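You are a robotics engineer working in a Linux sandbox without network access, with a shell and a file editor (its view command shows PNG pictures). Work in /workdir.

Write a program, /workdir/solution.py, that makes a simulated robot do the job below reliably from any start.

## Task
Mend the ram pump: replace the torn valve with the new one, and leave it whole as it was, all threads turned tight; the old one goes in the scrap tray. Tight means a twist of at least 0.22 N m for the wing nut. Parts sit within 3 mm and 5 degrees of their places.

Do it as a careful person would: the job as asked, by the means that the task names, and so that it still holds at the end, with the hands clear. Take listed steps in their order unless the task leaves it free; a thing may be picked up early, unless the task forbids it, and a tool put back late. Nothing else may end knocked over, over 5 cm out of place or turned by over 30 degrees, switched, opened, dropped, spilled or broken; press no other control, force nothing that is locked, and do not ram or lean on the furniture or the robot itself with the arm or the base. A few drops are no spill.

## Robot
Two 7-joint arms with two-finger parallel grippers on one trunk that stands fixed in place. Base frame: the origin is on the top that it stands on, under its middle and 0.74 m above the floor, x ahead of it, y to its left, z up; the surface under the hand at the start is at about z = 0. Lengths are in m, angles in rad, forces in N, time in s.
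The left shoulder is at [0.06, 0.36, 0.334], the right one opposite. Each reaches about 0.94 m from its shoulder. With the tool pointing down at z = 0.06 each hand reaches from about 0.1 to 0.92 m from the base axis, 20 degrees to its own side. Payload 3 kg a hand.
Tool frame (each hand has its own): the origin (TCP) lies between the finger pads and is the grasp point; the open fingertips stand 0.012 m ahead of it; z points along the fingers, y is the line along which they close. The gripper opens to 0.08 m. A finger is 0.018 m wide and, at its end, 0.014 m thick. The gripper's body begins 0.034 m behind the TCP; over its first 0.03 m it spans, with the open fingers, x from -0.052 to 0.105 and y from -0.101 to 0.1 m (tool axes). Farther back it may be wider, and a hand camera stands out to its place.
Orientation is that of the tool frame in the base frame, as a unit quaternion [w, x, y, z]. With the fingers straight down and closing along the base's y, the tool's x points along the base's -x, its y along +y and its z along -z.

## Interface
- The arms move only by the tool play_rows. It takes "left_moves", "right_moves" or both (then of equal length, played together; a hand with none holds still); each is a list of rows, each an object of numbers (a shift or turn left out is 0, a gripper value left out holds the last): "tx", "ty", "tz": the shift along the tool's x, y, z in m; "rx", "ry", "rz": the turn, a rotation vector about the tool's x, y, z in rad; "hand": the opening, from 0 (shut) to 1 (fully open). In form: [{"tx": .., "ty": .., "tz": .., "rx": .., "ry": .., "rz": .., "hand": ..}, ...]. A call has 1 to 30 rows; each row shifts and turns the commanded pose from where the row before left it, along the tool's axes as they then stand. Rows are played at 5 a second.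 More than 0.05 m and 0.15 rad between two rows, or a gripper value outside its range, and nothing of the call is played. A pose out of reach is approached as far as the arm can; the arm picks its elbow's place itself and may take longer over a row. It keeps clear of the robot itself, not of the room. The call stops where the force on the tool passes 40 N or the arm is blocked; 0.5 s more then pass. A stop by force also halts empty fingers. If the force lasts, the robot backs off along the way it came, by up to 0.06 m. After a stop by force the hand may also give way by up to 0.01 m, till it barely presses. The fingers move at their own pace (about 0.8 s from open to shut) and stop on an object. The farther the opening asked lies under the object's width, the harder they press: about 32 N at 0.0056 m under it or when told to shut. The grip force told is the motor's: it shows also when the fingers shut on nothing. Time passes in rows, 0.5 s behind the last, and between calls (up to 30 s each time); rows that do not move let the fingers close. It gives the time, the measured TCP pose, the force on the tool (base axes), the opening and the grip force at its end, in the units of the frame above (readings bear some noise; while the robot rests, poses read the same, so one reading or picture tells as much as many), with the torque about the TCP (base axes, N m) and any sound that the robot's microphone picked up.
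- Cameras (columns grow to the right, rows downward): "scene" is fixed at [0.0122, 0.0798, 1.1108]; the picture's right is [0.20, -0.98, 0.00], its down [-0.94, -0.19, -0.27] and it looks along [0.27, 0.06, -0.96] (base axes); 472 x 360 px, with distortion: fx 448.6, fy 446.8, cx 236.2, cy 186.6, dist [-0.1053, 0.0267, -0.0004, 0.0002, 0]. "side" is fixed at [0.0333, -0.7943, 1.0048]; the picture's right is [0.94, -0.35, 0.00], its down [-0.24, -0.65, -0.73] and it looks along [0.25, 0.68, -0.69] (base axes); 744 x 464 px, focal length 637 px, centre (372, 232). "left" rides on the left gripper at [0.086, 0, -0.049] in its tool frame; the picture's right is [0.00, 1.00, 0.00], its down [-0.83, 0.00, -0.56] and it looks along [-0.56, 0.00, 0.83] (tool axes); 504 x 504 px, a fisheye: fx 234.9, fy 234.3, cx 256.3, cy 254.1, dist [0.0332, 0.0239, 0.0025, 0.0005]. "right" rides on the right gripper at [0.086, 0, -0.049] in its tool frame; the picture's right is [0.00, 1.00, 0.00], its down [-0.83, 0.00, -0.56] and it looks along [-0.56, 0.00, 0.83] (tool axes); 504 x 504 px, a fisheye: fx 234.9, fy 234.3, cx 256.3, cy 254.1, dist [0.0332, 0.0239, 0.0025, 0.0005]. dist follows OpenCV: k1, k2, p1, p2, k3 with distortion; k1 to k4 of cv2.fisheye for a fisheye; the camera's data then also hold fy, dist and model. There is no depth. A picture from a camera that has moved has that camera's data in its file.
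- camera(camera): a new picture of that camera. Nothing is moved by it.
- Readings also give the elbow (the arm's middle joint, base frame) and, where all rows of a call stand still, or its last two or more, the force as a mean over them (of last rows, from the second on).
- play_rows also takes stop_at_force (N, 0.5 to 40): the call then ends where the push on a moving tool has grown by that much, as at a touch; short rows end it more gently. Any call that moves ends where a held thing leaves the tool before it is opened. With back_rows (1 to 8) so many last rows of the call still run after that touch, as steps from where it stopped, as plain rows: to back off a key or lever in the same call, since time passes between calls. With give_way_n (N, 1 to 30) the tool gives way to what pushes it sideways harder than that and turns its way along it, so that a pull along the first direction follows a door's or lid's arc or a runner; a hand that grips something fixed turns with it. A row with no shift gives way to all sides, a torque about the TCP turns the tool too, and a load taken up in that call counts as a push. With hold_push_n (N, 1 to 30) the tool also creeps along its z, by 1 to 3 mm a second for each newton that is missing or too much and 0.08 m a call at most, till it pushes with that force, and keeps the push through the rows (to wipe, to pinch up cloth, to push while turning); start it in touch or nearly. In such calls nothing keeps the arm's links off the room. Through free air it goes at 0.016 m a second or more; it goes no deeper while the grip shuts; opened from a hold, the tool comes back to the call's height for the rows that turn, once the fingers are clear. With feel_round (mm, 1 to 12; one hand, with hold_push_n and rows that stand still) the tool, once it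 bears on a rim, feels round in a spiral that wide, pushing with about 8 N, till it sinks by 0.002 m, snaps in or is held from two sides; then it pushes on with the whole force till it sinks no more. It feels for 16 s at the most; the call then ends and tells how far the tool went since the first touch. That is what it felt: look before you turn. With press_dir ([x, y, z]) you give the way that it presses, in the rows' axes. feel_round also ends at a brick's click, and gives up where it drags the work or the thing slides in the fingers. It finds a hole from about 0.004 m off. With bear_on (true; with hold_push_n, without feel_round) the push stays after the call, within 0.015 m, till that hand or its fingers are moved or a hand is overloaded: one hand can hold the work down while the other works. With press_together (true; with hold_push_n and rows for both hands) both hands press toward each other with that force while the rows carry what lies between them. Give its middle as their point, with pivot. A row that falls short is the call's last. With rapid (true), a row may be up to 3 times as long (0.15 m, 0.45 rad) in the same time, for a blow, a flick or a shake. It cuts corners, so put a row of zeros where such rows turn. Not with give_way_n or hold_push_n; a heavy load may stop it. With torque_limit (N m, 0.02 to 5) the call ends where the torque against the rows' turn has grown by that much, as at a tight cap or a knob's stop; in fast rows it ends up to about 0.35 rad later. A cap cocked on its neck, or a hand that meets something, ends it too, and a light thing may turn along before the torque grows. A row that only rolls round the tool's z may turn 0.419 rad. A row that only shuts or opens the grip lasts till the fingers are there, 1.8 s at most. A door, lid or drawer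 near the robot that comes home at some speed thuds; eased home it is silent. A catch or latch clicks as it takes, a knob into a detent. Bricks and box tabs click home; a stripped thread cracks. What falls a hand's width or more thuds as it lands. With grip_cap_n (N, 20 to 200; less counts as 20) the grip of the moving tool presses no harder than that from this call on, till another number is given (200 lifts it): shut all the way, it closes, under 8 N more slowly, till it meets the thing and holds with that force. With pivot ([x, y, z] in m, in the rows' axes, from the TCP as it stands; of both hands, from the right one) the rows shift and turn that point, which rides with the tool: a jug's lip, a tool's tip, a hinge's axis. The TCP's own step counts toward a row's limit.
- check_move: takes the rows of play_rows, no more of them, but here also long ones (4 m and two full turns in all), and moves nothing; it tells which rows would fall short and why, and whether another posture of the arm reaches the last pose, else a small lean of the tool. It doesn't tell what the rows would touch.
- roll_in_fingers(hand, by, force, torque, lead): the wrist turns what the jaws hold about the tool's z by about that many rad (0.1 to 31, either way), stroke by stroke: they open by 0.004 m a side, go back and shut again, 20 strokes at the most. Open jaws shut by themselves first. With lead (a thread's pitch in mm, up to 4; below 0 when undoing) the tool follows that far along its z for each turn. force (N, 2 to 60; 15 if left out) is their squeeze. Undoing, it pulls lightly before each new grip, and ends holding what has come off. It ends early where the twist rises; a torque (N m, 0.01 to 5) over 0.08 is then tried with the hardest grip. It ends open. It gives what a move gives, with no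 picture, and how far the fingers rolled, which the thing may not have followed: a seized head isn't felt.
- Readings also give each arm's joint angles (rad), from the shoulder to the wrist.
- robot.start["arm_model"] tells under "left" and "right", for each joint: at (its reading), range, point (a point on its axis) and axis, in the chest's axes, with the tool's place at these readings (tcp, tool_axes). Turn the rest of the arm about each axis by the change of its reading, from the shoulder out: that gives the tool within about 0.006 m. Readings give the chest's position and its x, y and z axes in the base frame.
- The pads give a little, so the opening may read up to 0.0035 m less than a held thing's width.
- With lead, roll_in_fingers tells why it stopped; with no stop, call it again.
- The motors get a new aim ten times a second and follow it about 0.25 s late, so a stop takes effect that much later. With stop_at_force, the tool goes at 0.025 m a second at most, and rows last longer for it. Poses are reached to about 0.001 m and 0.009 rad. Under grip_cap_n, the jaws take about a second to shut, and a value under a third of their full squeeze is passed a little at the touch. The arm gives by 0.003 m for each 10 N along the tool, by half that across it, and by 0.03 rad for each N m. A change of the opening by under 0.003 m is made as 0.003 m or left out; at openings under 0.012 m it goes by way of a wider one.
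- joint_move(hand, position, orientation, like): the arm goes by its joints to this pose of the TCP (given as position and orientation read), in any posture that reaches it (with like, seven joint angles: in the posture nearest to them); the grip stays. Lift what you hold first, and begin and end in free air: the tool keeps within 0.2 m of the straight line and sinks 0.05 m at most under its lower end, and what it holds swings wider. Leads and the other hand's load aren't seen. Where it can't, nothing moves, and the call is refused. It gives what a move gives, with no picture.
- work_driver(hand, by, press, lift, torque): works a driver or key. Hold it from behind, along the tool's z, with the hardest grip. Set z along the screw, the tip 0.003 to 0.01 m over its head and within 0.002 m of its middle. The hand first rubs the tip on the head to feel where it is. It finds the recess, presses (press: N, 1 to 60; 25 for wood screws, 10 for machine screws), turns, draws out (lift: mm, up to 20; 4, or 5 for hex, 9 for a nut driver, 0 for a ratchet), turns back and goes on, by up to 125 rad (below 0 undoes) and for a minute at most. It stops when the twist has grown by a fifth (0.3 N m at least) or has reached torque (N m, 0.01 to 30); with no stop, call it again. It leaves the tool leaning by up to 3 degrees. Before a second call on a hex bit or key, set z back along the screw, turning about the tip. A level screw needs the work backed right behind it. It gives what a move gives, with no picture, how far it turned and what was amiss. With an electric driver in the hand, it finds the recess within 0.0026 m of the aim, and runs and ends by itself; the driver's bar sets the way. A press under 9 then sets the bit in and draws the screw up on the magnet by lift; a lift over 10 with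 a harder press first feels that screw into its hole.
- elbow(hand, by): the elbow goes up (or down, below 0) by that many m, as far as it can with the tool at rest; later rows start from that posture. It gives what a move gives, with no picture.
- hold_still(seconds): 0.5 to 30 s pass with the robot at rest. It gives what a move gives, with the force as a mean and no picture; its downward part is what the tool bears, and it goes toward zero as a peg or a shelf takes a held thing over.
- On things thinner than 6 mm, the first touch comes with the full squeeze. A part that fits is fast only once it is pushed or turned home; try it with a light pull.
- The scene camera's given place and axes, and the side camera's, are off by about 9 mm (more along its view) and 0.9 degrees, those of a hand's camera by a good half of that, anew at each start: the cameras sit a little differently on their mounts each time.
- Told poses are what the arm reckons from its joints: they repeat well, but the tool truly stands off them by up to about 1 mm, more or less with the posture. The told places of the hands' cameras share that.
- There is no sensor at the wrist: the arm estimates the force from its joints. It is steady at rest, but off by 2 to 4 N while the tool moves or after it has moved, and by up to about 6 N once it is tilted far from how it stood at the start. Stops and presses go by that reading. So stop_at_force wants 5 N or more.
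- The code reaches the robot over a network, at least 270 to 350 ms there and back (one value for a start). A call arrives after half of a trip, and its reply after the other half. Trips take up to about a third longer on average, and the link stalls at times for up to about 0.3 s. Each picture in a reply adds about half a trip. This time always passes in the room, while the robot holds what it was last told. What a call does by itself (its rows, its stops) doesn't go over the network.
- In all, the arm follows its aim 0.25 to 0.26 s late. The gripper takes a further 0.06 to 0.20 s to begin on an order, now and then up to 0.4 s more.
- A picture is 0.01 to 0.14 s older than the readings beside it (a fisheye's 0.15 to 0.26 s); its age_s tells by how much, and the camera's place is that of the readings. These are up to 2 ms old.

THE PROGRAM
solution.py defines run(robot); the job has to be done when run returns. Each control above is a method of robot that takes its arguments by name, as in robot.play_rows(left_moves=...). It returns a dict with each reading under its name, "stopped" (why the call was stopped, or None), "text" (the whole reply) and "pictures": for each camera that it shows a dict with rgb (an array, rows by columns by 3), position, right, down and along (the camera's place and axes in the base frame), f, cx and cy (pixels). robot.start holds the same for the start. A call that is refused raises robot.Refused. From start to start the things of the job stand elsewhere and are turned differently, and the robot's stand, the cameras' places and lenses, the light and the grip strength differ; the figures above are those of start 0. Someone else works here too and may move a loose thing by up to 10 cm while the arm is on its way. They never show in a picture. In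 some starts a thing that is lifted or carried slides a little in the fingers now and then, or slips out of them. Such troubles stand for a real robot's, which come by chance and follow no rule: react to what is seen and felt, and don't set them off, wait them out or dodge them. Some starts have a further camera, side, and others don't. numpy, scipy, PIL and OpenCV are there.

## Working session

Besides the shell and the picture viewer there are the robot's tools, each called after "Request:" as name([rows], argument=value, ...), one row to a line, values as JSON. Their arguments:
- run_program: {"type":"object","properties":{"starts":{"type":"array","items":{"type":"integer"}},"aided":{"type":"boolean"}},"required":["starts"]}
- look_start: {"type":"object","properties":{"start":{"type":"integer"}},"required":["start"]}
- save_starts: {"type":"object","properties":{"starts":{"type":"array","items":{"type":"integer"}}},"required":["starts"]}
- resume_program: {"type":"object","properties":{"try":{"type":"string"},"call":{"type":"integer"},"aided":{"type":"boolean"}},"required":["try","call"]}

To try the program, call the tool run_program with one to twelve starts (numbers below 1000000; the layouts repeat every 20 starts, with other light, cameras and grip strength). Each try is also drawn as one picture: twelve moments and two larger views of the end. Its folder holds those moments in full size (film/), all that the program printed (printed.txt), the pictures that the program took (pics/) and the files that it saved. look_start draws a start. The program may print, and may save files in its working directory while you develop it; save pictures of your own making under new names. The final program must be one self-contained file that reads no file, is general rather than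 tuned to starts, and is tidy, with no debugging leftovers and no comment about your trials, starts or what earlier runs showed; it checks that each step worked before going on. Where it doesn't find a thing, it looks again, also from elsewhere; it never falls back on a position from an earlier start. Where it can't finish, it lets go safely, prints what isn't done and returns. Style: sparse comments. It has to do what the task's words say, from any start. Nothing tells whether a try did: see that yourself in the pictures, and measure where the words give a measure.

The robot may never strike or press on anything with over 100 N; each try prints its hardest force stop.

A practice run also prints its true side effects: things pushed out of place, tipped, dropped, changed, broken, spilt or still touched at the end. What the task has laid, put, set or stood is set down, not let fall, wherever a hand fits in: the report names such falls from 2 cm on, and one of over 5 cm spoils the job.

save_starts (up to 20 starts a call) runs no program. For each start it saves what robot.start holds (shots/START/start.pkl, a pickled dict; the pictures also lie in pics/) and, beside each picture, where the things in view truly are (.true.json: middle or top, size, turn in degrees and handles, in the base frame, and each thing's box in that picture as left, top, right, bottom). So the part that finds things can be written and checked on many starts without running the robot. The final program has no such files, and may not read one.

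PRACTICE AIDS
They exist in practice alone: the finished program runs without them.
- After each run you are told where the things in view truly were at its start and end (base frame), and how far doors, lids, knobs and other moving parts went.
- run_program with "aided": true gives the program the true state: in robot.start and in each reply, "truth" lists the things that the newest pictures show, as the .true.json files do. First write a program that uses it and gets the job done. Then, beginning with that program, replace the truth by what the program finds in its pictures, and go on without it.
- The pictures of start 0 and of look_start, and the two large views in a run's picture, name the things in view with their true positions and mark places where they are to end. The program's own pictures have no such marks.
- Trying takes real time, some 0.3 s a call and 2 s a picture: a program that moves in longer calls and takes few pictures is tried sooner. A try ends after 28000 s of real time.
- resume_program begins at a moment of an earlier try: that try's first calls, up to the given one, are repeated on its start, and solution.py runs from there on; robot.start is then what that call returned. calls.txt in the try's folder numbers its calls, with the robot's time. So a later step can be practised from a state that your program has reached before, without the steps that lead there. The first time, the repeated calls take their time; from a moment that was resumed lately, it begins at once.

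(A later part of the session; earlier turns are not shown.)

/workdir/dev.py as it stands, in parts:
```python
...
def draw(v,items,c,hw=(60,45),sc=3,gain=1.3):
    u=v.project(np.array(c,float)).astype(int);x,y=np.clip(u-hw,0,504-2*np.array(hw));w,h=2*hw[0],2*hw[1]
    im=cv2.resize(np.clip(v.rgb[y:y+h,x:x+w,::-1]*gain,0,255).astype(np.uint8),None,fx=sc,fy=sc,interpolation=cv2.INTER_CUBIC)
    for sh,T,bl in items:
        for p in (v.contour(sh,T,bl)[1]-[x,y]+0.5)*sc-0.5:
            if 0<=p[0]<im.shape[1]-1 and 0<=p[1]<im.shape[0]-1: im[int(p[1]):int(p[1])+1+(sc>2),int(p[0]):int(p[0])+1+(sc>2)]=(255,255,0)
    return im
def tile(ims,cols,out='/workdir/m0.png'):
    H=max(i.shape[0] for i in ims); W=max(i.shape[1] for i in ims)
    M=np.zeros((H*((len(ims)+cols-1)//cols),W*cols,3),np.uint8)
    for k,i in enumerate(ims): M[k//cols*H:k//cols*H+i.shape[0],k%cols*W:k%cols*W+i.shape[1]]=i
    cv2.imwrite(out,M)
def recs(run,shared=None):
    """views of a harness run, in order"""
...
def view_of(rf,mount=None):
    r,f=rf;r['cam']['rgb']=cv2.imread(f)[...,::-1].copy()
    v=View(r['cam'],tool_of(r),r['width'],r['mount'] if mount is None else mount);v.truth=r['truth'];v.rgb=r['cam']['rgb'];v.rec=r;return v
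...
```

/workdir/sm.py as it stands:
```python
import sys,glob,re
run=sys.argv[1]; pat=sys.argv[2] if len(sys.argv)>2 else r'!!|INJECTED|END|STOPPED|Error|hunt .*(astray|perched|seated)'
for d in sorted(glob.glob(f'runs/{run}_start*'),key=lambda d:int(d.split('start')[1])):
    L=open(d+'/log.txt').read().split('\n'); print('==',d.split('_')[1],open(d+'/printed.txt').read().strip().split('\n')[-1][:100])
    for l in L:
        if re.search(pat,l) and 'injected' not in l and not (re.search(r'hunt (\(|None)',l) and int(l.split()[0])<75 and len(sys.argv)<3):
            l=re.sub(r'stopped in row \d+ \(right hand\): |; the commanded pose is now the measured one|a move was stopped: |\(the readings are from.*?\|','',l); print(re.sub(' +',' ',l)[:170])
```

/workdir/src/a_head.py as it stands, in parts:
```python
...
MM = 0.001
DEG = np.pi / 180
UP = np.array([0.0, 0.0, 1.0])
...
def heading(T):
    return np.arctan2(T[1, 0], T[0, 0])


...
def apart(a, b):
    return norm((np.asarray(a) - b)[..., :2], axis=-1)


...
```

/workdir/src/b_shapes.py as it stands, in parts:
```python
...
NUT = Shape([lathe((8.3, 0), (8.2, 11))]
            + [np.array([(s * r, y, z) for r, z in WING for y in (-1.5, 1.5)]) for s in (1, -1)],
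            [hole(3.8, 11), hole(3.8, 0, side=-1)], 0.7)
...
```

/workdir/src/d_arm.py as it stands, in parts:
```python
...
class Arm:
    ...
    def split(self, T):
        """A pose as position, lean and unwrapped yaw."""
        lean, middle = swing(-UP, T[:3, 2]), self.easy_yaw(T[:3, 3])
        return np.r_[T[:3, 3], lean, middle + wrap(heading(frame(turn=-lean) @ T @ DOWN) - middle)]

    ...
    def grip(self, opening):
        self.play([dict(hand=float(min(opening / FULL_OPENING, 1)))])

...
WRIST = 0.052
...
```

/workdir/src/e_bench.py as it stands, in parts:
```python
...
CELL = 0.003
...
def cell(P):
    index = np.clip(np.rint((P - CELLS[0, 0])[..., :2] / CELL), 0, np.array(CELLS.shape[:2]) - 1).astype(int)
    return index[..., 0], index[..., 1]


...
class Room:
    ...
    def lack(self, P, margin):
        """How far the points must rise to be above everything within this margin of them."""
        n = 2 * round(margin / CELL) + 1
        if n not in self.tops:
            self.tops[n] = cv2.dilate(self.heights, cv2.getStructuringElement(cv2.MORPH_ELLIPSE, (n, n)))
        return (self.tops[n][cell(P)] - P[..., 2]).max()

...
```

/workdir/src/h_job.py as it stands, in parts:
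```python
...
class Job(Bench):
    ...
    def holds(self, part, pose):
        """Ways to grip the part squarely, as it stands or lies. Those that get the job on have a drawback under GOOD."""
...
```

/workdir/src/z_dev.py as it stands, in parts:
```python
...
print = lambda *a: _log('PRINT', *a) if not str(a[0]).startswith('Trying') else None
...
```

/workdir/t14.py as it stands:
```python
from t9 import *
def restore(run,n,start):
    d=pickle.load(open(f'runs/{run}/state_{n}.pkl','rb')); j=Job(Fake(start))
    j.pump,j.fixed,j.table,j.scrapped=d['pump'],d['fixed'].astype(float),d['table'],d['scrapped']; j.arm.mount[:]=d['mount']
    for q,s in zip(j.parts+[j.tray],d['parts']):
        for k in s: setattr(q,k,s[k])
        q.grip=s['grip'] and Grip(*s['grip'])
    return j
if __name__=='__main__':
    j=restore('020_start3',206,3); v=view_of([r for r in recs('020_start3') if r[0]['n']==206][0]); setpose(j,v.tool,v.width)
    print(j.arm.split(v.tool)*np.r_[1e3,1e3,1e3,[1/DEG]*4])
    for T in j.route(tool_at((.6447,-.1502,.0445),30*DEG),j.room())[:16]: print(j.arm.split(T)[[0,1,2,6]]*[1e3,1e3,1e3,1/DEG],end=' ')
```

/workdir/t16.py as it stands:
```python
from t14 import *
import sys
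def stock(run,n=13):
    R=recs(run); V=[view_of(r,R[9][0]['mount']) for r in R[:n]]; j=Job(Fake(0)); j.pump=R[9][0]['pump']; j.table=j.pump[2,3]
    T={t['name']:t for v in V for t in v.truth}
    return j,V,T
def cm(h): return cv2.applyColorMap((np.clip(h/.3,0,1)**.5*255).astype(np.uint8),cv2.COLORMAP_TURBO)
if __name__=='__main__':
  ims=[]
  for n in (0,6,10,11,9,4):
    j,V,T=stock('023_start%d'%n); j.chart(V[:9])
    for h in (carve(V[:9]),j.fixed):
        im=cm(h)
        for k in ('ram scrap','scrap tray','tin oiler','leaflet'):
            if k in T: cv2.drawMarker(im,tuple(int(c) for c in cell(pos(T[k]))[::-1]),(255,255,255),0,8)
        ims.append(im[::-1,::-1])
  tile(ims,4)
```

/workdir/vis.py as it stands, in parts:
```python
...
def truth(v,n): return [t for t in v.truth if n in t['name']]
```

Request:
resume_program(try="040_start151", call=451, aided=true)

```text
start 151: the program ran to its end; ended at 632 s after 4 calls; force stops 0; side effects: none; picture: runs/041_start151/film.png
truly, at the start (base frame, m): new valve middle [0.474, 0.162, 0.011], turned 88.0 degrees; air dome middle [0.37, 0.17, 0.132], turned -90.0 degrees; yoke bar middle [0.37, 0.17, 0.187], turned -90.0 degrees; wing nut middle [0.37, 0.225, 0.202], turned -90.0 degrees; wing nut middle [0.37, 0.115, 0.202], turned -90.0 degrees; ram scrap top [0.118, 0.106, 0.004], turned 74.0 degrees; tin oiler middle [0.5, -0.03, 0.088], turned -86.0 degrees; leaflet middle [0.597, 0.481, 0.133], turned -96.0 degrees
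truly, at the end (base frame, m): new valve middle [0.474, 0.162, 0.011], turned 88.0 degrees; air dome middle [0.224, 0.0, 0.062], turned -41.0 degrees; yoke bar middle [0.646, -0.225, 0.005], turned -120.0 degrees; wing nut middle [0.376, -0.134, 0.011], turned 165.0 degrees; wing nut middle [0.361, -0.06, 0.011], turned 150.0 degrees; torn valve middle [0.119, 0.105, 0.015], turned 35.0 degrees; ram scrap top [0.118, 0.106, 0.004], turned 74.0 degrees; scrap tray middle [0.118, 0.106, 0.014], turned 74.0 degrees; tin oiler middle [0.5, -0.03, 0.088], turned -86.0 degrees
```

```bash
cd /workdir && cut -c1-900 runs/041_start151/log.txt
```

```text
   0    0  J [ 97  20  32 246 -14  48 140]
 451    0  here [180.3 104.5 120.   -0.1  -0.1   0.    0.7]
 451    0  OPT [473.4 162.3  22.5   0.   42.   -0.    0. ] 2
 451    0  OPT [473.4 162.3  22.1   0.   52.   -0.    0. ] 2
 451    0  OPT [473.4 162.3  16.3   0.   42.   -0.    0. ] 3.195
 451    0  OPT [473.4 162.3  15.9   0.   52.   -0.    0. ] 3.195
 451    0  OPT [473.4 162.3  21.    0.   42.   -0.    0. ] 3.9
 451    0  OPT [473.4 162.3  20.6   0.   52.   -0.    0. ] 3.9
 452    0  11 {'stopped': None, 'text': 'right hand would fall short: row 11 (row 11: the arm is stretched; short by 0.034 m and 0.0 rad; no clear posture reaches the last pose from here; it does with the tool turned by [0.384, 0.0, -0.349] rad about the base axes)', 'right hand would fall short': 'row 11 (row 11: the arm is stretched; short by 0.034 m and 0.0 rad; no clear posture reaches the last pose from here; it does with the tool turned by [0.384, 0.0, -0.349] rad about the base axes)'}
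 452    0  [(180, 104, 120, 1), (217, 112, 120, 1), (254, 119, 188, 1), (290, 126, 198, 0), (327, 133, 229, 0), (363, 141, 229, 0), (400, 148, 229, 0), (437, 155, 293, 0), (473, 162, 293, 0), (473, 162, 23, 0), (540, 162, 97, 0)]
 453    0  17 {'stopped': None, 'text': 'right hand would fall short: row 13, 14, 17 (row 13: the arm is stretched; short by 0.054 m and 0.035 rad; no clear posture reaches the last pose from here; it does with the tool turned by [0.384, 0.0, -0.349] rad about the base axes)', 'right hand would fall short': 'row 13, 14, 17 (row 13: the arm is stretched; short by 0.054 m and 0.035 rad; no clear posture reaches the last pose from here; it does with the tool turned by [0.384, 0.0, -0.349] rad about the base axes
 453    0  [(180, 104, 120, 1), (150, 29, 120, 1), (134, -31, 120, 1), (164, -91, 120, 1), (238, -136, 120, 0), (298, -181, 120, 0), (387, -211, 120, 0), (447, -212, 120, 0), (521, -197, 120, 0), (581, -152, 120, 0), (625, -92, 181, 0), (640, -2, 195, 0), (609, 88, 209, 0), (534, 132, 209, 0), (473, 162, 293, 0), (473, 162, 23, 0), (540, 162, 97, 0)]
 454    0  11 {'stopped': None, 'text': 'right hand would fall short: row 11 (row 11: the arm is stretched; short by 0.101 m and 0.0 rad; no clear posture reaches the last pose from here; it does with the tool turned by [0.227, -0.367, -0.297] rad about the base axes)', 'right hand would fall short': 'row 11 (row 11: the arm is stretched; short by 0.101 m and 0.0 rad; no clear posture reaches the last pose from here; it does with the tool turned by [0.227, -0.367, -0.297] rad about the base axes)'}
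 454    0  [(180, 104, 120, 1), (217, 112, 120, 1), (254, 119, 192, 1), (290, 126, 201, 0), (327, 133, 230, 0), (363, 141, 230, 0), (400, 148, 230, 0), (437, 155, 300, 0), (473, 162, 300, 0), (473, 162, 22, 0), (552, 162, 84, 0)]
 455    0  17 {'stopped': None, 'text': 'right hand would fall short: row 12, 13, 14, 15, 17 (row 12: the arm is stretched; short by 0.027 m and 0.017 rad; no clear posture reaches the last pose from here; it does with the tool turned by [0.227, -0.367, -0.297] rad about the base axes)', 'right hand would fall short': 'row 12, 13, 14, 15, 17 (row 12: the arm is stretched; short by 0.027 m and 0.017 rad; no clear posture reaches the last pose from here; it does with the tool turned by [0.227, -0.367, -0.297] r
 455    0  [(180, 104, 120, 1), (150, 29, 120, 1), (134, -31, 120, 1), (164, -91, 120, 1), (238, -136, 120, 0), (298, -181, 120, 0), (387, -211, 120, 0), (447, -212, 120, 0), (521, -197, 120, 0), (581, -152, 120, 0), (625, -92, 200, 0), (640, -2, 220, 0), (609, 88, 237, 0), (534, 132, 244, 0), (473, 162, 300, 0), (473, 162, 22, 0), (552, 162, 84, 0)]
 455    0  STOPPED by harness
 455    0  END cpu 0
```

```bash
cd /workdir && cat > t42.py <<'EOF'
from t16 import *
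def why(j,part,opts):
    room=j.room(part); arm=j.arm; out=[]
    for o in opts:
        T=o.pose; x=arm.split(T)
        outline=[P-np.array([0,0.015,0.04,0.1])[:,None,None]*T[:3,2] for P in arm.outline(T,o.grip.opening)]
        m=3*MM; res=[]
        for P,mm,add in zip(outline,(m/2,m,WRIST+m),(0,m/2,WRIST+m/2)):
            l=room.lack(P,mm)+add; n=2*round(mm/CELL)+1; d=room.tops[n][cell(P)]-P[...,2]; k=np.unravel_index(d.argmax(),d.shape)
            res.append((round(l*1e3),k[0],tuple((P[k]*1e3).round().astype(int).tolist())))
        out.append((max(r[0] for r in res),np.round(x[3:]/DEG).astype(int).tolist(),o.drawback,[r if r[0]>0 else '' for r in res]))
    return out
if __name__=='__main__':
    j=restore('040_start151',451,11); part=j.fresh
    for r in sorted(why(j,part,list(j.holds(part,part.pose))),key=lambda r:r[0])[:32]: print(str(r).replace('np.int64','').replace('np.float64',''))
EOF
python t42.py
```

```text
(-7, [0, 42, 0, 0], (2), ['', '', ''])
(-7, [0, 52, 0, 0], (2), ['', '', ''])
(15, [0, 30, 0, 0], (2), ['', '', (15, (0), (531, 63, 228))])
(16, [13, 50, 0, -15], (2), ['', '', (16, (0), (573, -26, 227))])
(19, [-11, 11, 0, 45], (2), ['', '', (19, (0), (403, 227, 237))])
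(21, [0, 15, 0, 0], (2), ['', '', (21, (0), (523, 50, 223))])
(21, [0, 15, 0, 180], (2), ['', '', (21, (0), (523, 50, 223))])
(26, [-13, 7, 0, 60], (2), ['', (14, (0), (399, 201, 58)), (26, (0), (391, 233, 230))])
(30, [0, 0, 0, 45], (0), ['', '', (30, (0), (416, 81, 227))])
(30, [0, 0, 0, 60], (0), ['', (18, (0), (399, 200, 54)), (30, (0), (416, 81, 227))])
(30, [0, 0, 0, 105], (0), ['', (22, (0), (376, 169, 75)), (30, (0), (416, 81, 227))])
(30, [0, 0, 0, 120], (0), ['', (18, (0), (405, 148, 54)), (30, (0), (416, 81, 227))])
(30, [0, 0, 0, 150], (0), ['', '', (30, (0), (416, 81, 227))])
(30, [0, 0, 0, 165], (0), ['', '', (30, (0), (416, 81, 227))])
(30, [0, 0, 0, 180], (0), ['', '', (30, (0), (416, 81, 227))])
(30, [0, 24, 0, 180], (2), ['', '', (30, (0), (553, 50, 213))])
(30, [0, 0, 0, 195], (0), ['', '', (30, (0), (416, 81, 227))])
(30, [0, 0, 0, 210], (0), ['', '', (30, (0), (416, 81, 227))])
(30, [0, 0, 0, 225], (0), ['', '', (30, (0), (416, 81, 227))])
(30, [0, 0, 0, 240], (0), ['', (18, (0), (375, 194, 54)), (30, (0), (416, 81, 227))])
(30, [0, 0, 0, -75], (0), ['', (22, (0), (368, 167, 75)), (30, (0), (416, 81, 227))])
(30, [0, 0, 0, -60], (0), ['', (18, (0), (384, 116, 54)), (30, (0), (416, 81, 227))])
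(30, [0, 0, 0, -30], (0), ['', (18, (0), (409, 179, 54)), (30, (0), (416, 81, 227))])
(36, [-14, 4, 0, 75], (2), ['', (36, (0), (373, 176, 60)), (33, (0), (377, 236, 223))])
(39, [4, 14, 0, 165], (2), ['', '', (39, (0), (563, 44, 204))])
(39, [4, 14, 0, -15], (2), ['', '', (39, (0), (563, 44, 204))])
(43, [0, 0, 0, 0], (0), ['', (43, (0), (376, 171, 54)), (30, (0), (416, 81, 227))])
(43, [0, 0, 0, 75], (0), ['', (43, (0), (372, 176, 54)), (30, (0), (416, 81, 227))])
(43, [0, 0, 0, 90], (0), ['', (43, (0), (372, 175, 54)), (30, (0), (416, 81, 227))])
(43, [0, 0, 0, 255], (0), ['', (43, (0), (370, 167, 54)), (30, (0), (416, 81, 227))])
(43, [0, 0, 0, 270], (0), ['', (43, (0), (372, 167, 54)), (30, (0), (416, 81, 227))])
(43, [0, 0, 0, -15], (0), ['', (43, (0), (374, 170, 54)), (30, (0), (416, 81, 227))])
```

```bash
cd /workdir && awk '$1>=366' runs/040_start154/log.txt | cut -c1-200 | head -60; grep -n "TROUBLE" runs/040_start157/log.txt | cut -c1-330
```

```text
 366  530   check_hold held(-0.0 -0.0 13.6 lean 0.7 -0.1) q0.72 alt 0.72 held(-0.1 -0.1 13.5 lean 0.9 -0.2) ok w29.6 TRUE-est [-0.5 -0.1 -0.1] tilt 0/0
 366  530  J [ 68  27  44 202 -15  88 -34]
 366  530  > park yoke
 367  530   choose [ 495.1 -389.9   13.4   -0.6    0.4    0.    45. ] open 50 db 1.3
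 369  534   . {} z270.2 F [0.6, 0.6, -0.7] Mz -0.09 w 0.0 heard: thud | stopped in row 2 (right hand): the held thing left the tool
 369  534   !! TROUBLE in park : a move was stopped: stopped in row 2 (right hand): the held thing left the tool; the commanded pose is now the measured one | q0.72 tool (320.5 170.2 270.3 y-90 t179.7
 369  534  > recover 
 371  537  J [ 67  16  46 193  -9 106 -39]
 371  537  > hunt yoke
 375  541   !! MOVED leaflet [536. 391. 133.] [581. 400. 133.]
 388  557   seen_on_pump False q0.06
 405  591   !! UNWIND [ 41 -56  12 228   6 141  52] None
 422  612   . {} z275.6 F [-0.1, 0.0, 5.0] Mz -0.09 w 0.0502 stopped in row 1 (right hand): the force on the tool passed its limit at 42 N (the readings are from after the stop)
 422  612   !! TROUBLE in hunt : a move was stopped: stopped in row 1 (right hand): the force on the tool passed its limit at 42 N (the readings are from after the | q0.06 tool (612.2 193.4 275.7 y-50
 422  612  > recover 
 425  616  J [  57   97   53   67  -44  154 -136]
 425  616  > hunt yoke
 443  648   !! UNWIND [ 41 -56  12 228   6 142  51] None
 449  655   !! MOVED leaflet [581. 399. 133.] [580. 408. 133.]
 461  670   . {} z275.3 F [0.3, 1.3, 5.2] Mz -0.12 w 0.0507 stopped in row 1 (right hand): the force on the tool passed its limit at 41 N (the readings are from after the stop)
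 461  670   !! TROUBLE in hunt : a move was stopped: stopped in row 1 (right hand): the force on the tool passed its limit at 41 N (the readings are from after the | q0.06 tool (612.0 199.8 275.3 y-49
 461  670  > recover 
 463  673  J [  72  108   28   43  -25  163 -143]
 463  673  > hunt yoke
 482  705   !! MOVED leaflet [580. 408. 133.] [578. 414. 133.]
 486  710   !! MOVED leaflet [578. 414. 133.] [583. 408. 133.]
 496  722   locate False q0.10 at (706.9 226.0 2.1 y94 t3.0) TRUE-est [-312.6  -67.    -2.1] tilt 180/3
 512  742   !! MOVED leaflet [584. 405. 133.] [568. 422. 133.]
 512  742   locate False q0.19 at (602.3 112.3 -6.7 y90 t6.7) TRUE-est [-208.9   46.7    6.7] tilt 180/7
 536  766   locate True q0.80 at (393.2 158.8 1.2 y90 t2.5) TRUE-est [ 0.6  0.2 -1.2] tilt 180/2
 536  766  hunt (393.6 159.0 -0.2 y90 t0.0) astray TRUE-est [ 0.4 -0.   0.2] tilt 180/0
 553  787  seen_on_pump True q0.72
 553  787  J [   9   44  110  199  -47   99 -255]
 553  787  > pick_up yoke
 553  787   > drag yoke
 553  787  PRINT Giving up: the hand cannot get at the yoke
 555  791  PRINT Not done: the torn valve is not in the scrap tray
 555  791  PRINT Not done: the new valve is astray, not in its place
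 555  791  PRINT Not done: the yoke is astray, not in its place
 555  791  PRINT Not done: the wing nut is parked, not in its place
 555  791  PRINT Not done: the wing nut is parked, not in its place
 555  791  PRINT Not done: the wing nuts are not tightened
 555  791  END cpu 26
142: 460  691   !! TROUBLE in confirm : the new valve is not where it should be | q0.02 tool (145.9 92.9 119.4 y-75 t179.5) w 0.036 [ 60  20  74 252 -31  47 -22]
```

```bash
cd /workdir && cp -r src old/v4 && cat ed.py && python sm.py 040 '!!|hunt .*(astray|perched|seated)|> drag' | cut -c1-210 | grep -v "MOVED leaflet" | head -70
```

```text
def sub(f,a,b,n=1):
    f='/workdir/src/'+f; s=open(f).read(); assert a in s,(f,a); open(f,'w').write(s.replace(a,b,n))
def between(f,a,b,new):
    f='/workdir/src/'+f; s=open(f).read(); i=s.index(a); j=s.index(b,i) if b else len(s); open(f,'w').write(s[:i]+new+s[j:])
== start145 
 54 75 hunt (214.5 -79.9 -0.7 y-0 t0.0) astray TRUE-est [0.5 0.9 0.8] tilt 0/0
 70 95 hunt (249.4 -242.2 -0.7 y66 t0.0) astray TRUE-est [-0.4 0.2 0.7] tilt 0/0
 201 292 !! TROUBLE in park : the arm fell short of its way | q0.67 tool (344.3 -280.9 71.2 y-113 t179.5) w 0.0392 [-118 -2 150 303 13 10 -97]
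 219 319 !! UNWIND [ 41 -56 12 228 7 141 51] None
 875 1256 !! TROUBLE in see_nut : a wing nut is not on its stud | q0.26 tool (320.0 74.3 207.3 y14 t179.9) w 0.056 [ 271 -94 -156 226 -106 119 -164]
 880 1266 !! UNWIND [ 41 -56 13 228 7 141 51] None
 896 1286 hunt (319.3 74.4 192.0 y50 t0.9) seated TRUE-est [0.6 0.6 0.5] tilt 0/1
== start149 
 52 76 hunt (401.4 -44.1 0.1 y-0 t0.0) astray TRUE-est [-0.4 0.1 0. ] tilt 0/0
 55 86 !! UNWIND [ 41 -56 12 228 6 141 51] None
 72 108 hunt (202.6 -258.4 0.1 y59 t0.0) astray TRUE-est [-2.6 -0.6 -0.1] tilt 0/0
 366 550 !! TROUBLE in park : the held thing left the tool | q0.75 tool (396.5 72.4 183.9 y-100 t179.6) w 0.0 [160 27 -70 220 26 74 -67]
 387 576 hunt (375.9 71.8 0.1 y88 t0.0) astray TRUE-est [-0.9 0.2 -0.1] tilt 0/0
 404 599 > drag yoke
 430 643 hunt (440.2 55.8 0.1 y87 t0.0) astray TRUE-est [-0.2 0.2 -0.1] tilt 0/0
 447 666 > drag yoke
 472 705 hunt (493.8 16.2 0.1 y86 t0.0) astray TRUE-est [-0.8 -0.2 -0.1] tilt 0/0
 475 715 !! UNWIND [ 41 -56 12 228 6 141 51] None
 515 767 !! TROUBLE in park : the held thing left the tool | q0.68 tool (538.9 -68.9 54.4 y-111 t167.5) w 0.0 [ 75 56 -17 203 -5 72 -55]
 533 792 hunt (517.9 -35.8 0.1 y78 t0.0) astray TRUE-est [ 1.1 10.8 -0.1] tilt 0/0
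 958 1421 !! TROUBLE in lower_home : the held thing left the tool | q0.64 tool (466.2 46.5 175.7 y-13 t179.7) w 0.0 [-168 -36 245 211 33 75 -235]
 963 1432 !! UNWIND [ 41 -56 12 228 6 141 52] None
 997 1494 !! UNWIND [ 41 -56 12 228 7 141 51] None
1033 1544 hunt (489.5 23.8 0.1 y72 t0.0) astray TRUE-est [-0.5 -0.8 0.4] tilt 0/0
== start150 
 52 76 hunt (107.3 118.4 -0.1 y0 t0.0) astray TRUE-est [-0.3 -0.4 0.2] tilt 0/0
 68 96 hunt (263.5 -149.5 -0.1 y119 t0.0) astray TRUE-est [-1.5 -0.5 0.1] tilt 0/0
 441 657 !! UNWIND [ 41 -56 12 228 7 141 51] None
== start151 
 51 72 hunt (473.4 162.3 0.1 y0 t0.0) astray TRUE-est [ 0.6 -0.3 0. ] tilt 0/0
 68 94 hunt (118.4 104.2 0.1 y74 t0.0) astray TRUE-est [-0.4 1.8 -0.1] tilt 0/0
 463 630 > drag new valve
== start152 
 52 77 hunt (363.6 -118.4 -0.2 y0 t0.0) astray TRUE-est [-0.6 -0.6 0.3] tilt 0/0
 70 100 hunt (177.2 52.4 -0.2 y3 t0.0) astray TRUE-est [-1.2 0.6 0.2] tilt 0/0
 355 535 !! UNWIND [ 41 -56 12 229 6 141 51] None
 369 560 !! TROUBLE in park : the held thing left the tool | q0.75 tool (640.3 -248.0 53.6 y-149 t179.9) w 0.0 [ 28 57 -8 204 10 52 -42]
 387 583 hunt (607.7 -214.5 -0.2 y39 t0.0) astray TRUE-est [8.3 5.5 0.2] tilt 0/0
 427 638 !! TROUBLE in park : the held thing left the tool | q0.74 tool (660.1 -173.5 246.0 y-141 t179.7) w 0.0 [ -4 34 37 185 -15 96 -28]
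 445 662 hunt (625.6 -184.9 -0.2 y57 t0.0) astray TRUE-est [-12.6 -20.1 0.2] tilt 0/0
 466 693 !! UNWIND [ 41 -56 12 228 6 141 51] None
 466 693 > drag yoke
 492 737 hunt (619.9 -243.3 -0.2 y54 t0.0) astray TRUE-est [ 0.1 -0.7 0.2] tilt 0/0
 542 815 !! UNWIND [ 42 -56 12 228 6 142 52] None
 629 935 !! UNWIND [ 42 -56 12 228 6 141 51] None
 706 1048 !! UNWIND [ 42 -56 12 228 6 141 51] None
 728 1079 !! TROUBLE in lower_home : the held thing left the tool | q0.64 tool (604.8 -126.4 176.0 y-114 t179.4) w 0.0 [ 34 33 6 205 -4 75 -70]
 747 1103 hunt (603.7 -164.6 -0.2 y62 t0.0) astray TRUE-est [-0.7 -0.4 0.2] tilt 0/0
 763 1126 > drag yoke
 789 1167 hunt (627.9 -228.6 -0.2 y62 t0.0) astray TRUE-est [ 0.1 -0.4 0.2] tilt 0/0
 808 1198 !! UNWIND [ 42 -56 12 229 6 141 51] None
1047 1539 !! UNWIND [ 42 -56 11 228 6 141 51] None
== start153 
 51 78 hunt (132.0 -73.2 -0.0 y0 t0.0) astray TRUE-est [ 0. -0.8 0.1] tilt 0/0
 68 101 hunt (308.8 -226.8 -0.0 y83 t0.0) astray TRUE-est [-1.8 1.8 0. ] tilt 0/0
 421 643 !! UNWIND [ 42 -56 12 228 6 141 51] None
 487 736 !! TROUBLE in pick_up : the arm fell short of its way | q0.82 tool (131.1 -72.5 39.5 y-45 t179.4) w 0.0363 [-124 -20 283 290 100 8 -175]
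 492 748 !! UNWIND [ 41 -56 12 228 7 141 51] None
 509 769 hunt (132.2 -73.1 -0.0 y0 t0.0) astray TRUE-est [-0.2 -0.9 0.1] tilt 0/0
 587 884 !! UNWIND [ 42 -56 12 228 6 141 51] None
 609 919 !! TROUBLE in lower_home : the held thing left the tool | q0.64 tool (400.2 119.5 178.5 y-93 t179.8) w 0.0 [ 83 31 12 206 -5 75 -52]
 629 944 hunt (435.5 104.3 -0.0 y83 t0.0) astray TRUE-est [-0.5 -0.3 0. ] tilt 0/0
 671 1002 !! TROUBLE in park : the held thing left the tool | q0.63 tool (541.1 -33.9 74.7 y-117 t154.7) w 0.0 [ 26 73 44 171 -51 121 -13]
 689 1026 hunt (519.6 -1.0 -0.0 y68 t0.0) astray TRUE-est [ 6.4 17. 0. ] tilt 0/0
 776 1151 !! UNWIND [ 42 -56 12 228 6 141 51] None
 794 1177 !! TROUBLE in check_hold : the held thing left the tool | q0.63 tool (270.7 -106.0 40.0 y-134 t179.9) w 0.0 [ 70 20 8 289 -31 5 30]
 813 1200 hunt (270.5 -105.2 -0.0 y135 t0.0) astray TRUE-est [-0.5 -0.8 0.5] tilt 0/0
 963 1432 !! TROUBLE in lower_home : the held thing left the tool | q0.64 tool (480.0 104.7 154.1 y-13 t179.7) w 0.0026 [ 36 51 51 190 -34 80 -186]
1029 1532 hunt (575.5 74.9 -0.0 y151 t0.0) astray TRUE-est [-0.5 0.1 0.5] tilt 0/0
```

```bash
cd /workdir && grep -n " J \|> " runs/040_start145/log.txt | awk '{$1="";print}' | cut -c1-70 | sed -n '4,60p' | paste - - | cut -c1-150; grep -B12 "TROUBLE in see_nut" runs/040_start145/log.txt | cut -c1-170; grep -n "force stop\|passed its limit" runs/040_start157/*.txt | cut -c1-300 | head
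```

```text
 70 95 J [-23 -65 96 293 78 78 76]	 70 95 > take_off wing nut
 198 284 J [ 40 1 62 233 0 79 -235]	 198 284 > park wing nut
 201 292 > recover	 204 296 J [ -60 -26 111 300 75 33 -138]
 204 296 > park wing nut	 216 311 J [-151 -56 188 279 132 55 -191]
 219 319 > take_off wing nut	 366 524 J [ 99 -24 -9 262 -4 75 -231]
 366 524 > park wing nut	 378 544 J [ 53 32 -54 256 51 35 -126]
 378 544 > take_off yoke	 392 567 J [120 -11 -23 249 -3 75 -56]
 392 567 > park yoke	 404 587 J [ 56 56 -50 216 52 53 -112]
 404 587 > take_off air dome	 417 607 J [123 0 -26 252 0 61 1]
 417 607 > park air dome	 430 626 J [138 13 -7 247 1 53 -78]
 430 626 > take_off torn valve	 447 649 J [122 13 -24 253 6 48 -3]
 447 649 > discard torn valve	 482 693 J [ 142 -74 -108 292 -90 86 -226]
 482 693 > pick_up new valve	 498 717 J [133 18 -14 290 46 6 20]
 498 717 > fit new valve	 518 744 J [155 15 -56 253 16 49 -9]
 518 744 > pick_up air dome	 538 770 J [173 20 -38 247 16 48 -86]
 538 770 > fit air dome	 556 792 J [163 -6 -67 250 -6 69 5]
 556 792 > pick_up yoke	 573 815 J [ 72 69 -64 212 79 58 -129]
 573 815 > fit yoke	 593 844 J [161 -15 -65 248 -11 77 -51]
 593 844 > pick_up wing nut	 612 869 J [ 70 47 -65 250 86 37 -148]
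 612 869 > fit wing nut	 625 890 > screw wing nut
 735 1056 J [ 106 -19 -17 264 -5 68 -230]	 735 1056 > pick_up wing nut
 753 1080 J [ 25 21 -9 287 44 5 -128]	 753 1080 > fit wing nut
 769 1101 > screw wing nut	 875 1256 > recover
 877 1259 J [ 267 -94 -147 223 -100 126 -166]	 877 1259 > hunt wing nut
 896 1286 J [ 55 -1 48 231 1 84 -289]	 896 1286 > tighten
 964 1372 J [ 72 -19 17 265 5 68 -183]	
 822 1179    see_nut h4.15 y-76.8 q0.67 TRUE-est [ 0.4  1.  -0.2] tilt 0/0
 825 1183    close_on w39.2 g34 F[0.  4.2 0. ]
 831 1191    see_nut h3.88 y105.4 q0.64 TRUE-est [0.4 1.  0.4] tilt 0/0
 833 1195    close_on w39.2 g34 F[ 1.6  4.2 -0.6]
 839 1204    see_nut h3.23 y-76.4 q0.66 TRUE-est [0.4 1.  0. ] tilt 0/0
 842 1208    close_on w39.2 g34 F[2.9 2.8 0.2]
 848 1216    see_nut h2.62 y103.9 q0.64 TRUE-est [ 0.4  1.  -0.4] tilt 0/0
 850 1220    close_on w39.2 g34 F[ 2.2  2.6 -0.2]
 856 1229    see_nut h1.94 y-74.1 q0.67 TRUE-est [0.4 1.  0.3] tilt 0/0
 858 1232    close_on w39.2 g34 F[ 1.4 -0.1  0.4]
 866 1242    see_nut h1.15 y102.6 q0.62 TRUE-est [ 0.4  1.  -0.1] tilt 0/0
 868 1246    close_on w39.2 g34 F[ 2.1  4.7 -0.5]
 875 1256    !! TROUBLE in see_nut : a wing nut is not on its stud | q0.26 tool (320.0 74.3 207.3 y14 t179.9) w 0.056 [ 271  -94 -156  226 -106  119 -164]
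runs/040_start157/log.txt:122: 399  608   . {} z93.3 F [1.8, -1.8, -0.9] Mz -0.14 w 0.0798 stopped in row 1 (right hand): the force on the tool passed its limit at 40 N (the readings are from after the stop)
```

```bash
cd /workdir && cat src/c_vision.py | sed -n '60,201p'
```

```text
        P, along, length = shape.edges(apply(inv(T), eye))
        placed = apply(T, P)
        uv = self.project(placed)
        keep = sample(self.inside.astype(np.float32), uv) > 0.99
        for screen, pose in [] if screens is None else [(self.fingers, self.tool), *screens]:
            keep &= ~screen.hides(apply(inv(pose), placed), apply(inv(pose), eye))
        tangent = (self.project(apply(T, P + 1e-4 * along)) - uv) * 1e4
        scale = norm(tangent, axis=1) + 1e-9
        normal = tangent[:, ::-1] * [-1, 1] / scale[:, None]
        return P[keep], uv[keep], normal[keep], np.minimum(scale * length, 3)[keep]

    def support(self, uv, normal, blur):
        """How clearly an edge with this normal runs through each pixel, from -1 to 1."""
        if blur not in self.grain:
            gx, gy = (cv2.Sobel(self.features, cv2.CV_32F, *order, scale=0.25) for order in ((1, 0), (0, 1)))
            grain = np.dstack([(gx * gx - gy * gy).sum(2), (2 * gx * gy).sum(2)])
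            grain /= (gx * gx + gy * gy).sum(2)[..., None] + 0.06 ** 2
            self.grain[blur] = cv2.GaussianBlur(grain, (0, 0), blur)
        nx, ny = normal.T
        return (sample(self.grain[blur], uv) * np.c_[nx * nx - ny * ny, 2 * nx * ny]).sum(-1)

    def snap(self, uv, normal, radius):
        """The nearest clear edge along each normal, and its weight."""
        s = np.arange(-2 * radius - 3, 2 * radius + 4) / 2
        profile = sample(self.features, uv[:, None] + normal[:, None] * s[:, None], cv2.INTER_CUBIC)
        slope, s = norm(profile[:, 4:] - profile[:, :-4], axis=2), s[3:-3]
        before, peak, after = slope[:, :-2], slope[:, 1:-1], slope[:, 2:]
        score = ((peak >= before) & (peak > after)) * np.minimum(peak, 0.12) * np.exp(-(s / radius) ** 2)
        best = np.arange(len(uv)), score.argmax(1)
        before, peak, after, found = before[best], peak[best], after[best], score[best] > 0
        offset = s[best[1]] + found * 0.25 * (after - before) / np.maximum(2 * peak - before - after, 1e-6)
        return uv + normal * offset[:, None], found * np.clip((peak - 0.02) / 0.05, 0, 1)


def adjust(sights, spread, radii=(3, 2, 2, 1.5, 1.5)):
    """Least squares on edges. A sight is (view, shape, pose as a function of x, screens); x has this prior spread."""
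    x = np.zeros(len(spread))
    for radius in radii:
        slopes, misses, weights = [], [], []
        for view, shape, pose, screens in sights:
            P, uv, normal, length = view.contour(shape, pose(x * spread), screens)
            edge, clear = view.snap(uv, normal, radius)
            moved = [view.project(apply(pose((x + 0.01 * e) * spread), P)) for e in np.eye(len(x))]
            slopes.append(np.array([((m - uv) * normal).sum(1) / 0.01 for m in moved]).T)
            misses.append(((uv - edge) * normal).sum(1))
            weights.append(clear * length)
        J, miss, weight = (np.concatenate(k) for k in (slopes, misses, weights))
        step = np.zeros(len(x))
        for _ in range(6):
            Jw = J.T * 0.2 * weight / (1 + ((miss + J @ step) / (0.35 * radius)) ** 2)
            step = -np.linalg.solve(Jw @ J + np.eye(len(x)), Jw @ miss + x)
        x += step
    return x * spread


def refine(views, shape, T, spread, screens=(), about=None):
    """Fits a pose. The spread (mm along and degrees round the axes of the frame `about`) says how free it is."""
    about = frame(T[:3, 3]) if about is None else about
    rest = inv(about) @ T

    def pose(x):
        return about @ frame(x[:3], x[3:]) @ rest
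    return pose(adjust([(view, shape, pose, screens) for view in views], np.array(spread) * np.repeat([MM, DEG], 3)))


def match(views, shape, T, screens=(), shifts=np.zeros((1, 3)), blur=0.5):
    """The mean edge support of the shape at pose T, for each shift of it."""
    total, count = np.zeros(len(shifts)), 10.0
    for view in views:
        P, _, normal, weight = view.contour(shape, T, screens)
        some = slice(None, None, 1 + len(P) * len(shifts) // 60000)
        total += view.support(view.project(apply(T, P[some]) + shifts[:, None]), normal[some], blur) @ weight[some]
        count += weight[some].sum()
    return total / count


def grid(step, *reach):
    return box(*(np.arange(-(r // step), r // step + 1) * step for r in reach)) * MM


def search(views, shape, poses, shifts, refit, screens=(), blur=1.5, tries=4):
    """Tries each pose at each shift and refits the likeliest. Returns the best pose and its support."""
    scores = np.array([match(views, shape, T, screens, shifts, blur) for T in poses])
    found = []
    for _ in range(tries):
        i, k = np.unravel_index(scores.argmax(), scores.shape)
        T = refit(shifted(poses[i], shifts[k]))
        found.append((T, match(views, shape, T, screens)[0]))
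        scores[i, norm(shifts - shifts[k], axis=1) < 3.1 * MM] = -1
    return max(found, key=lambda pair: pair[1])


def poll(views, votes, P, screens):
    """The mean vote of the views that have P in the open."""
    total = count = 0.0
    for view, vote in zip(views, votes):
        clear = view.open.astype(np.uint8)
        for shape, T in screens:
            for corners in shape.solids:
                cv2.fillConvexPoly(clear, cv2.convexHull(view.project(apply(T, corners * MM)).round().astype(np.int32)), 0)
        seen = sample(cv2.erode(clear, None).astype(np.float32), view.project(P))
        total, count = total + seen * vote, count + seen
    return total / np.maximum(count, 1)


def share(views, tint, P, screens=()):
    return poll(views, (sample(view.tints[tint], view.project(P)) for view in views), P, screens)


def change(views, earlier, P, screens):
    def vote(view, old):
        gain = np.median(old.features[old.open, 0] / view.features[old.open, 0])
        now, uv = gain * sample(view.features, view.project(P)), old.project(P)
        low, high = (sample(bound(old.features, None), uv) for bound in (cv2.erode, cv2.dilate))
        return np.minimum(norm(now - np.clip(now, low, high), axis=-1) / 0.06, 1)
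    return poll(views, map(vote, views, earlier), P, screens)


def find_fingers(views):
    """Shifts the camera's mount, which all views share, to where the fingers show."""
    layers = [(grid(1, 14, 14, 0) + z * MM * UP) @ MOUNT[:3, :3].T for z in range(-32, 33, 2)]
    score = [sum(match([v], finger_lines(v.width), v.tool, None, shifts @ v.tool[:3, :3].T, 1.0) for v in views)
             for shifts in layers]
    views[0].mount[:3, 3] -= np.vstack(layers)[np.argmax(score)]


def calibrate(views, pump=None):
    """Corrects the camera's mount by the fingers and, if given, the pump."""
    mount = views[0].mount

    def seen(view, T):
        return lambda x: view.tool @ inv(frame(x[:3], x[3:6])) @ inv(view.tool) @ T(x)

    def body(x):
        return pump @ frame(x[6:9], x[9] * UP)
    sights = [(v, finger_lines(v.width), seen(v, lambda x, v=v: v.tool), None) for v in views]
    sights += [] if pump is None else [(v, PUMP, seen(v, body), ()) for v in views]
    turn = 0.01 * DEG if pump is None else DEG
    x = adjust(sights, np.array([3 * MM] * 3 + [turn] * 3 + [4 * MM] * 3 + [3 * DEG]), (5, 4, 3, 3, 2, 2, 1.5, 1.5))
    mount[:] = frame(x[:3], x[3:6]) @ mount
    return None if pump is None else body(x)
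```

```bash
cd /workdir && sed -n '114,128p' runs/040_start157/log.txt | cut -c1-200; cat > t43.py <<'EOF'
from t16 import *
R=recs('040_start145'); ims=[]
for r in R:
    if r[0]['n'] in (866,875):
        v=view_of(r); n=[p for p in r[0]['parts'] if p[0]=='wing nut']
        q=min(n,key=lambda p:apart(p[1][:3,3],v.tool[:3,3])); print(r[0]['n'],v.tool[:3,3]*1e3,r[0]['cam'].get('age_s'),heading(q[1])/DEG,[(t['centre'],t['turn']) for t in v.truth if t['name']=='wing nut'] if 'turn' in v.truth[0] else v.truth[0])
        ims.append(draw(v,[(NUT,q[1],())],q[1][:3,3]+.01*UP,(90,70),3))
tile(ims,2)
EOF
python t43.py
```

```text
 386  588   close_on w56.8 g42 F[ 1.2 -1.6 -0.4]
 389  591   check_hold held(0.2 -0.0 92.3 lean 0.1 0.1) q0.65 alt 0.65 held(0.2 -0.2 91.0 lean 0.3 0.1) ok w56.8 TRUE-est [ 0.3 -0.7 -0.3] tilt 0/0
 389  591  J [ 30  47  85 203 -48  84  46]
 389  591  > park air dome
 390  591   choose [255.  -74.7  92.3  -0.1   0.1   0.  105. ] open 80 db 0.9
 396  601   check_hold held(-0.0 -0.0 92.2 lean 0.2 0.1) q0.62 alt 0.62 held(-0.0 -0.2 91.7 lean 0.6 0.2) ok w56.8 TRUE-est [ 0.2 -0.8 -0.2] tilt 0/0
 397  604   . {'stop_at_force': 6} z96.9 F [1.2, -2.4, -3.8] Mz -0.06 w 0.0568 
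 398  606   . {'stop_at_force': 6} z93.7 F [-0.7, -1.5, -6.4] Mz -0.11 w 0.0568 stopped in row 6 TOUCH
 399  608   . {} z93.3 F [1.8, -1.8, -0.9] Mz -0.14 w 0.0798 stopped in row 1 (right hand): the force on the tool passed its limit at 40 N (the readings are from after the stop)
 402  610   confirm air dome q0.63 TRUE-est [-0.3 -1.3  0. ] tilt 0/0
 402  610  park (256.3 -75.7 -0.0 y-40 t0.0)
 402  610  J [  22  -28   85  288   45   49 -117]
 402  610  > take_off torn valve
 410  624   . {'stop_at_force': 8} z89.5 F [-0.1, -3.3, 1.3] Mz -0.08 w 0.0357 
 415  630   close_on w14.2 g42 F[-1.5 -2.2  0.5]
866 [320.  74. 208.] 0.24 104.1277603531337 {'name': 'new valve', 'centre': [0.32, 0.019, 0.081], 'size': [0.036, 0.036, 0.022], 'yaw': 0.0, 'tilt': 0, 'foot_top_z': [0.07, 0.092]}
875 [320.  74. 207.] 0.255 -75.87223964686628 {'name': 'new valve', 'centre': [0.32, 0.019, 0.081], 'size': [0.036, 0.036, 0.022], 'yaw': 0.0, 'tilt': 0, 'foot_top_z': [0.07, 0.092]}
```

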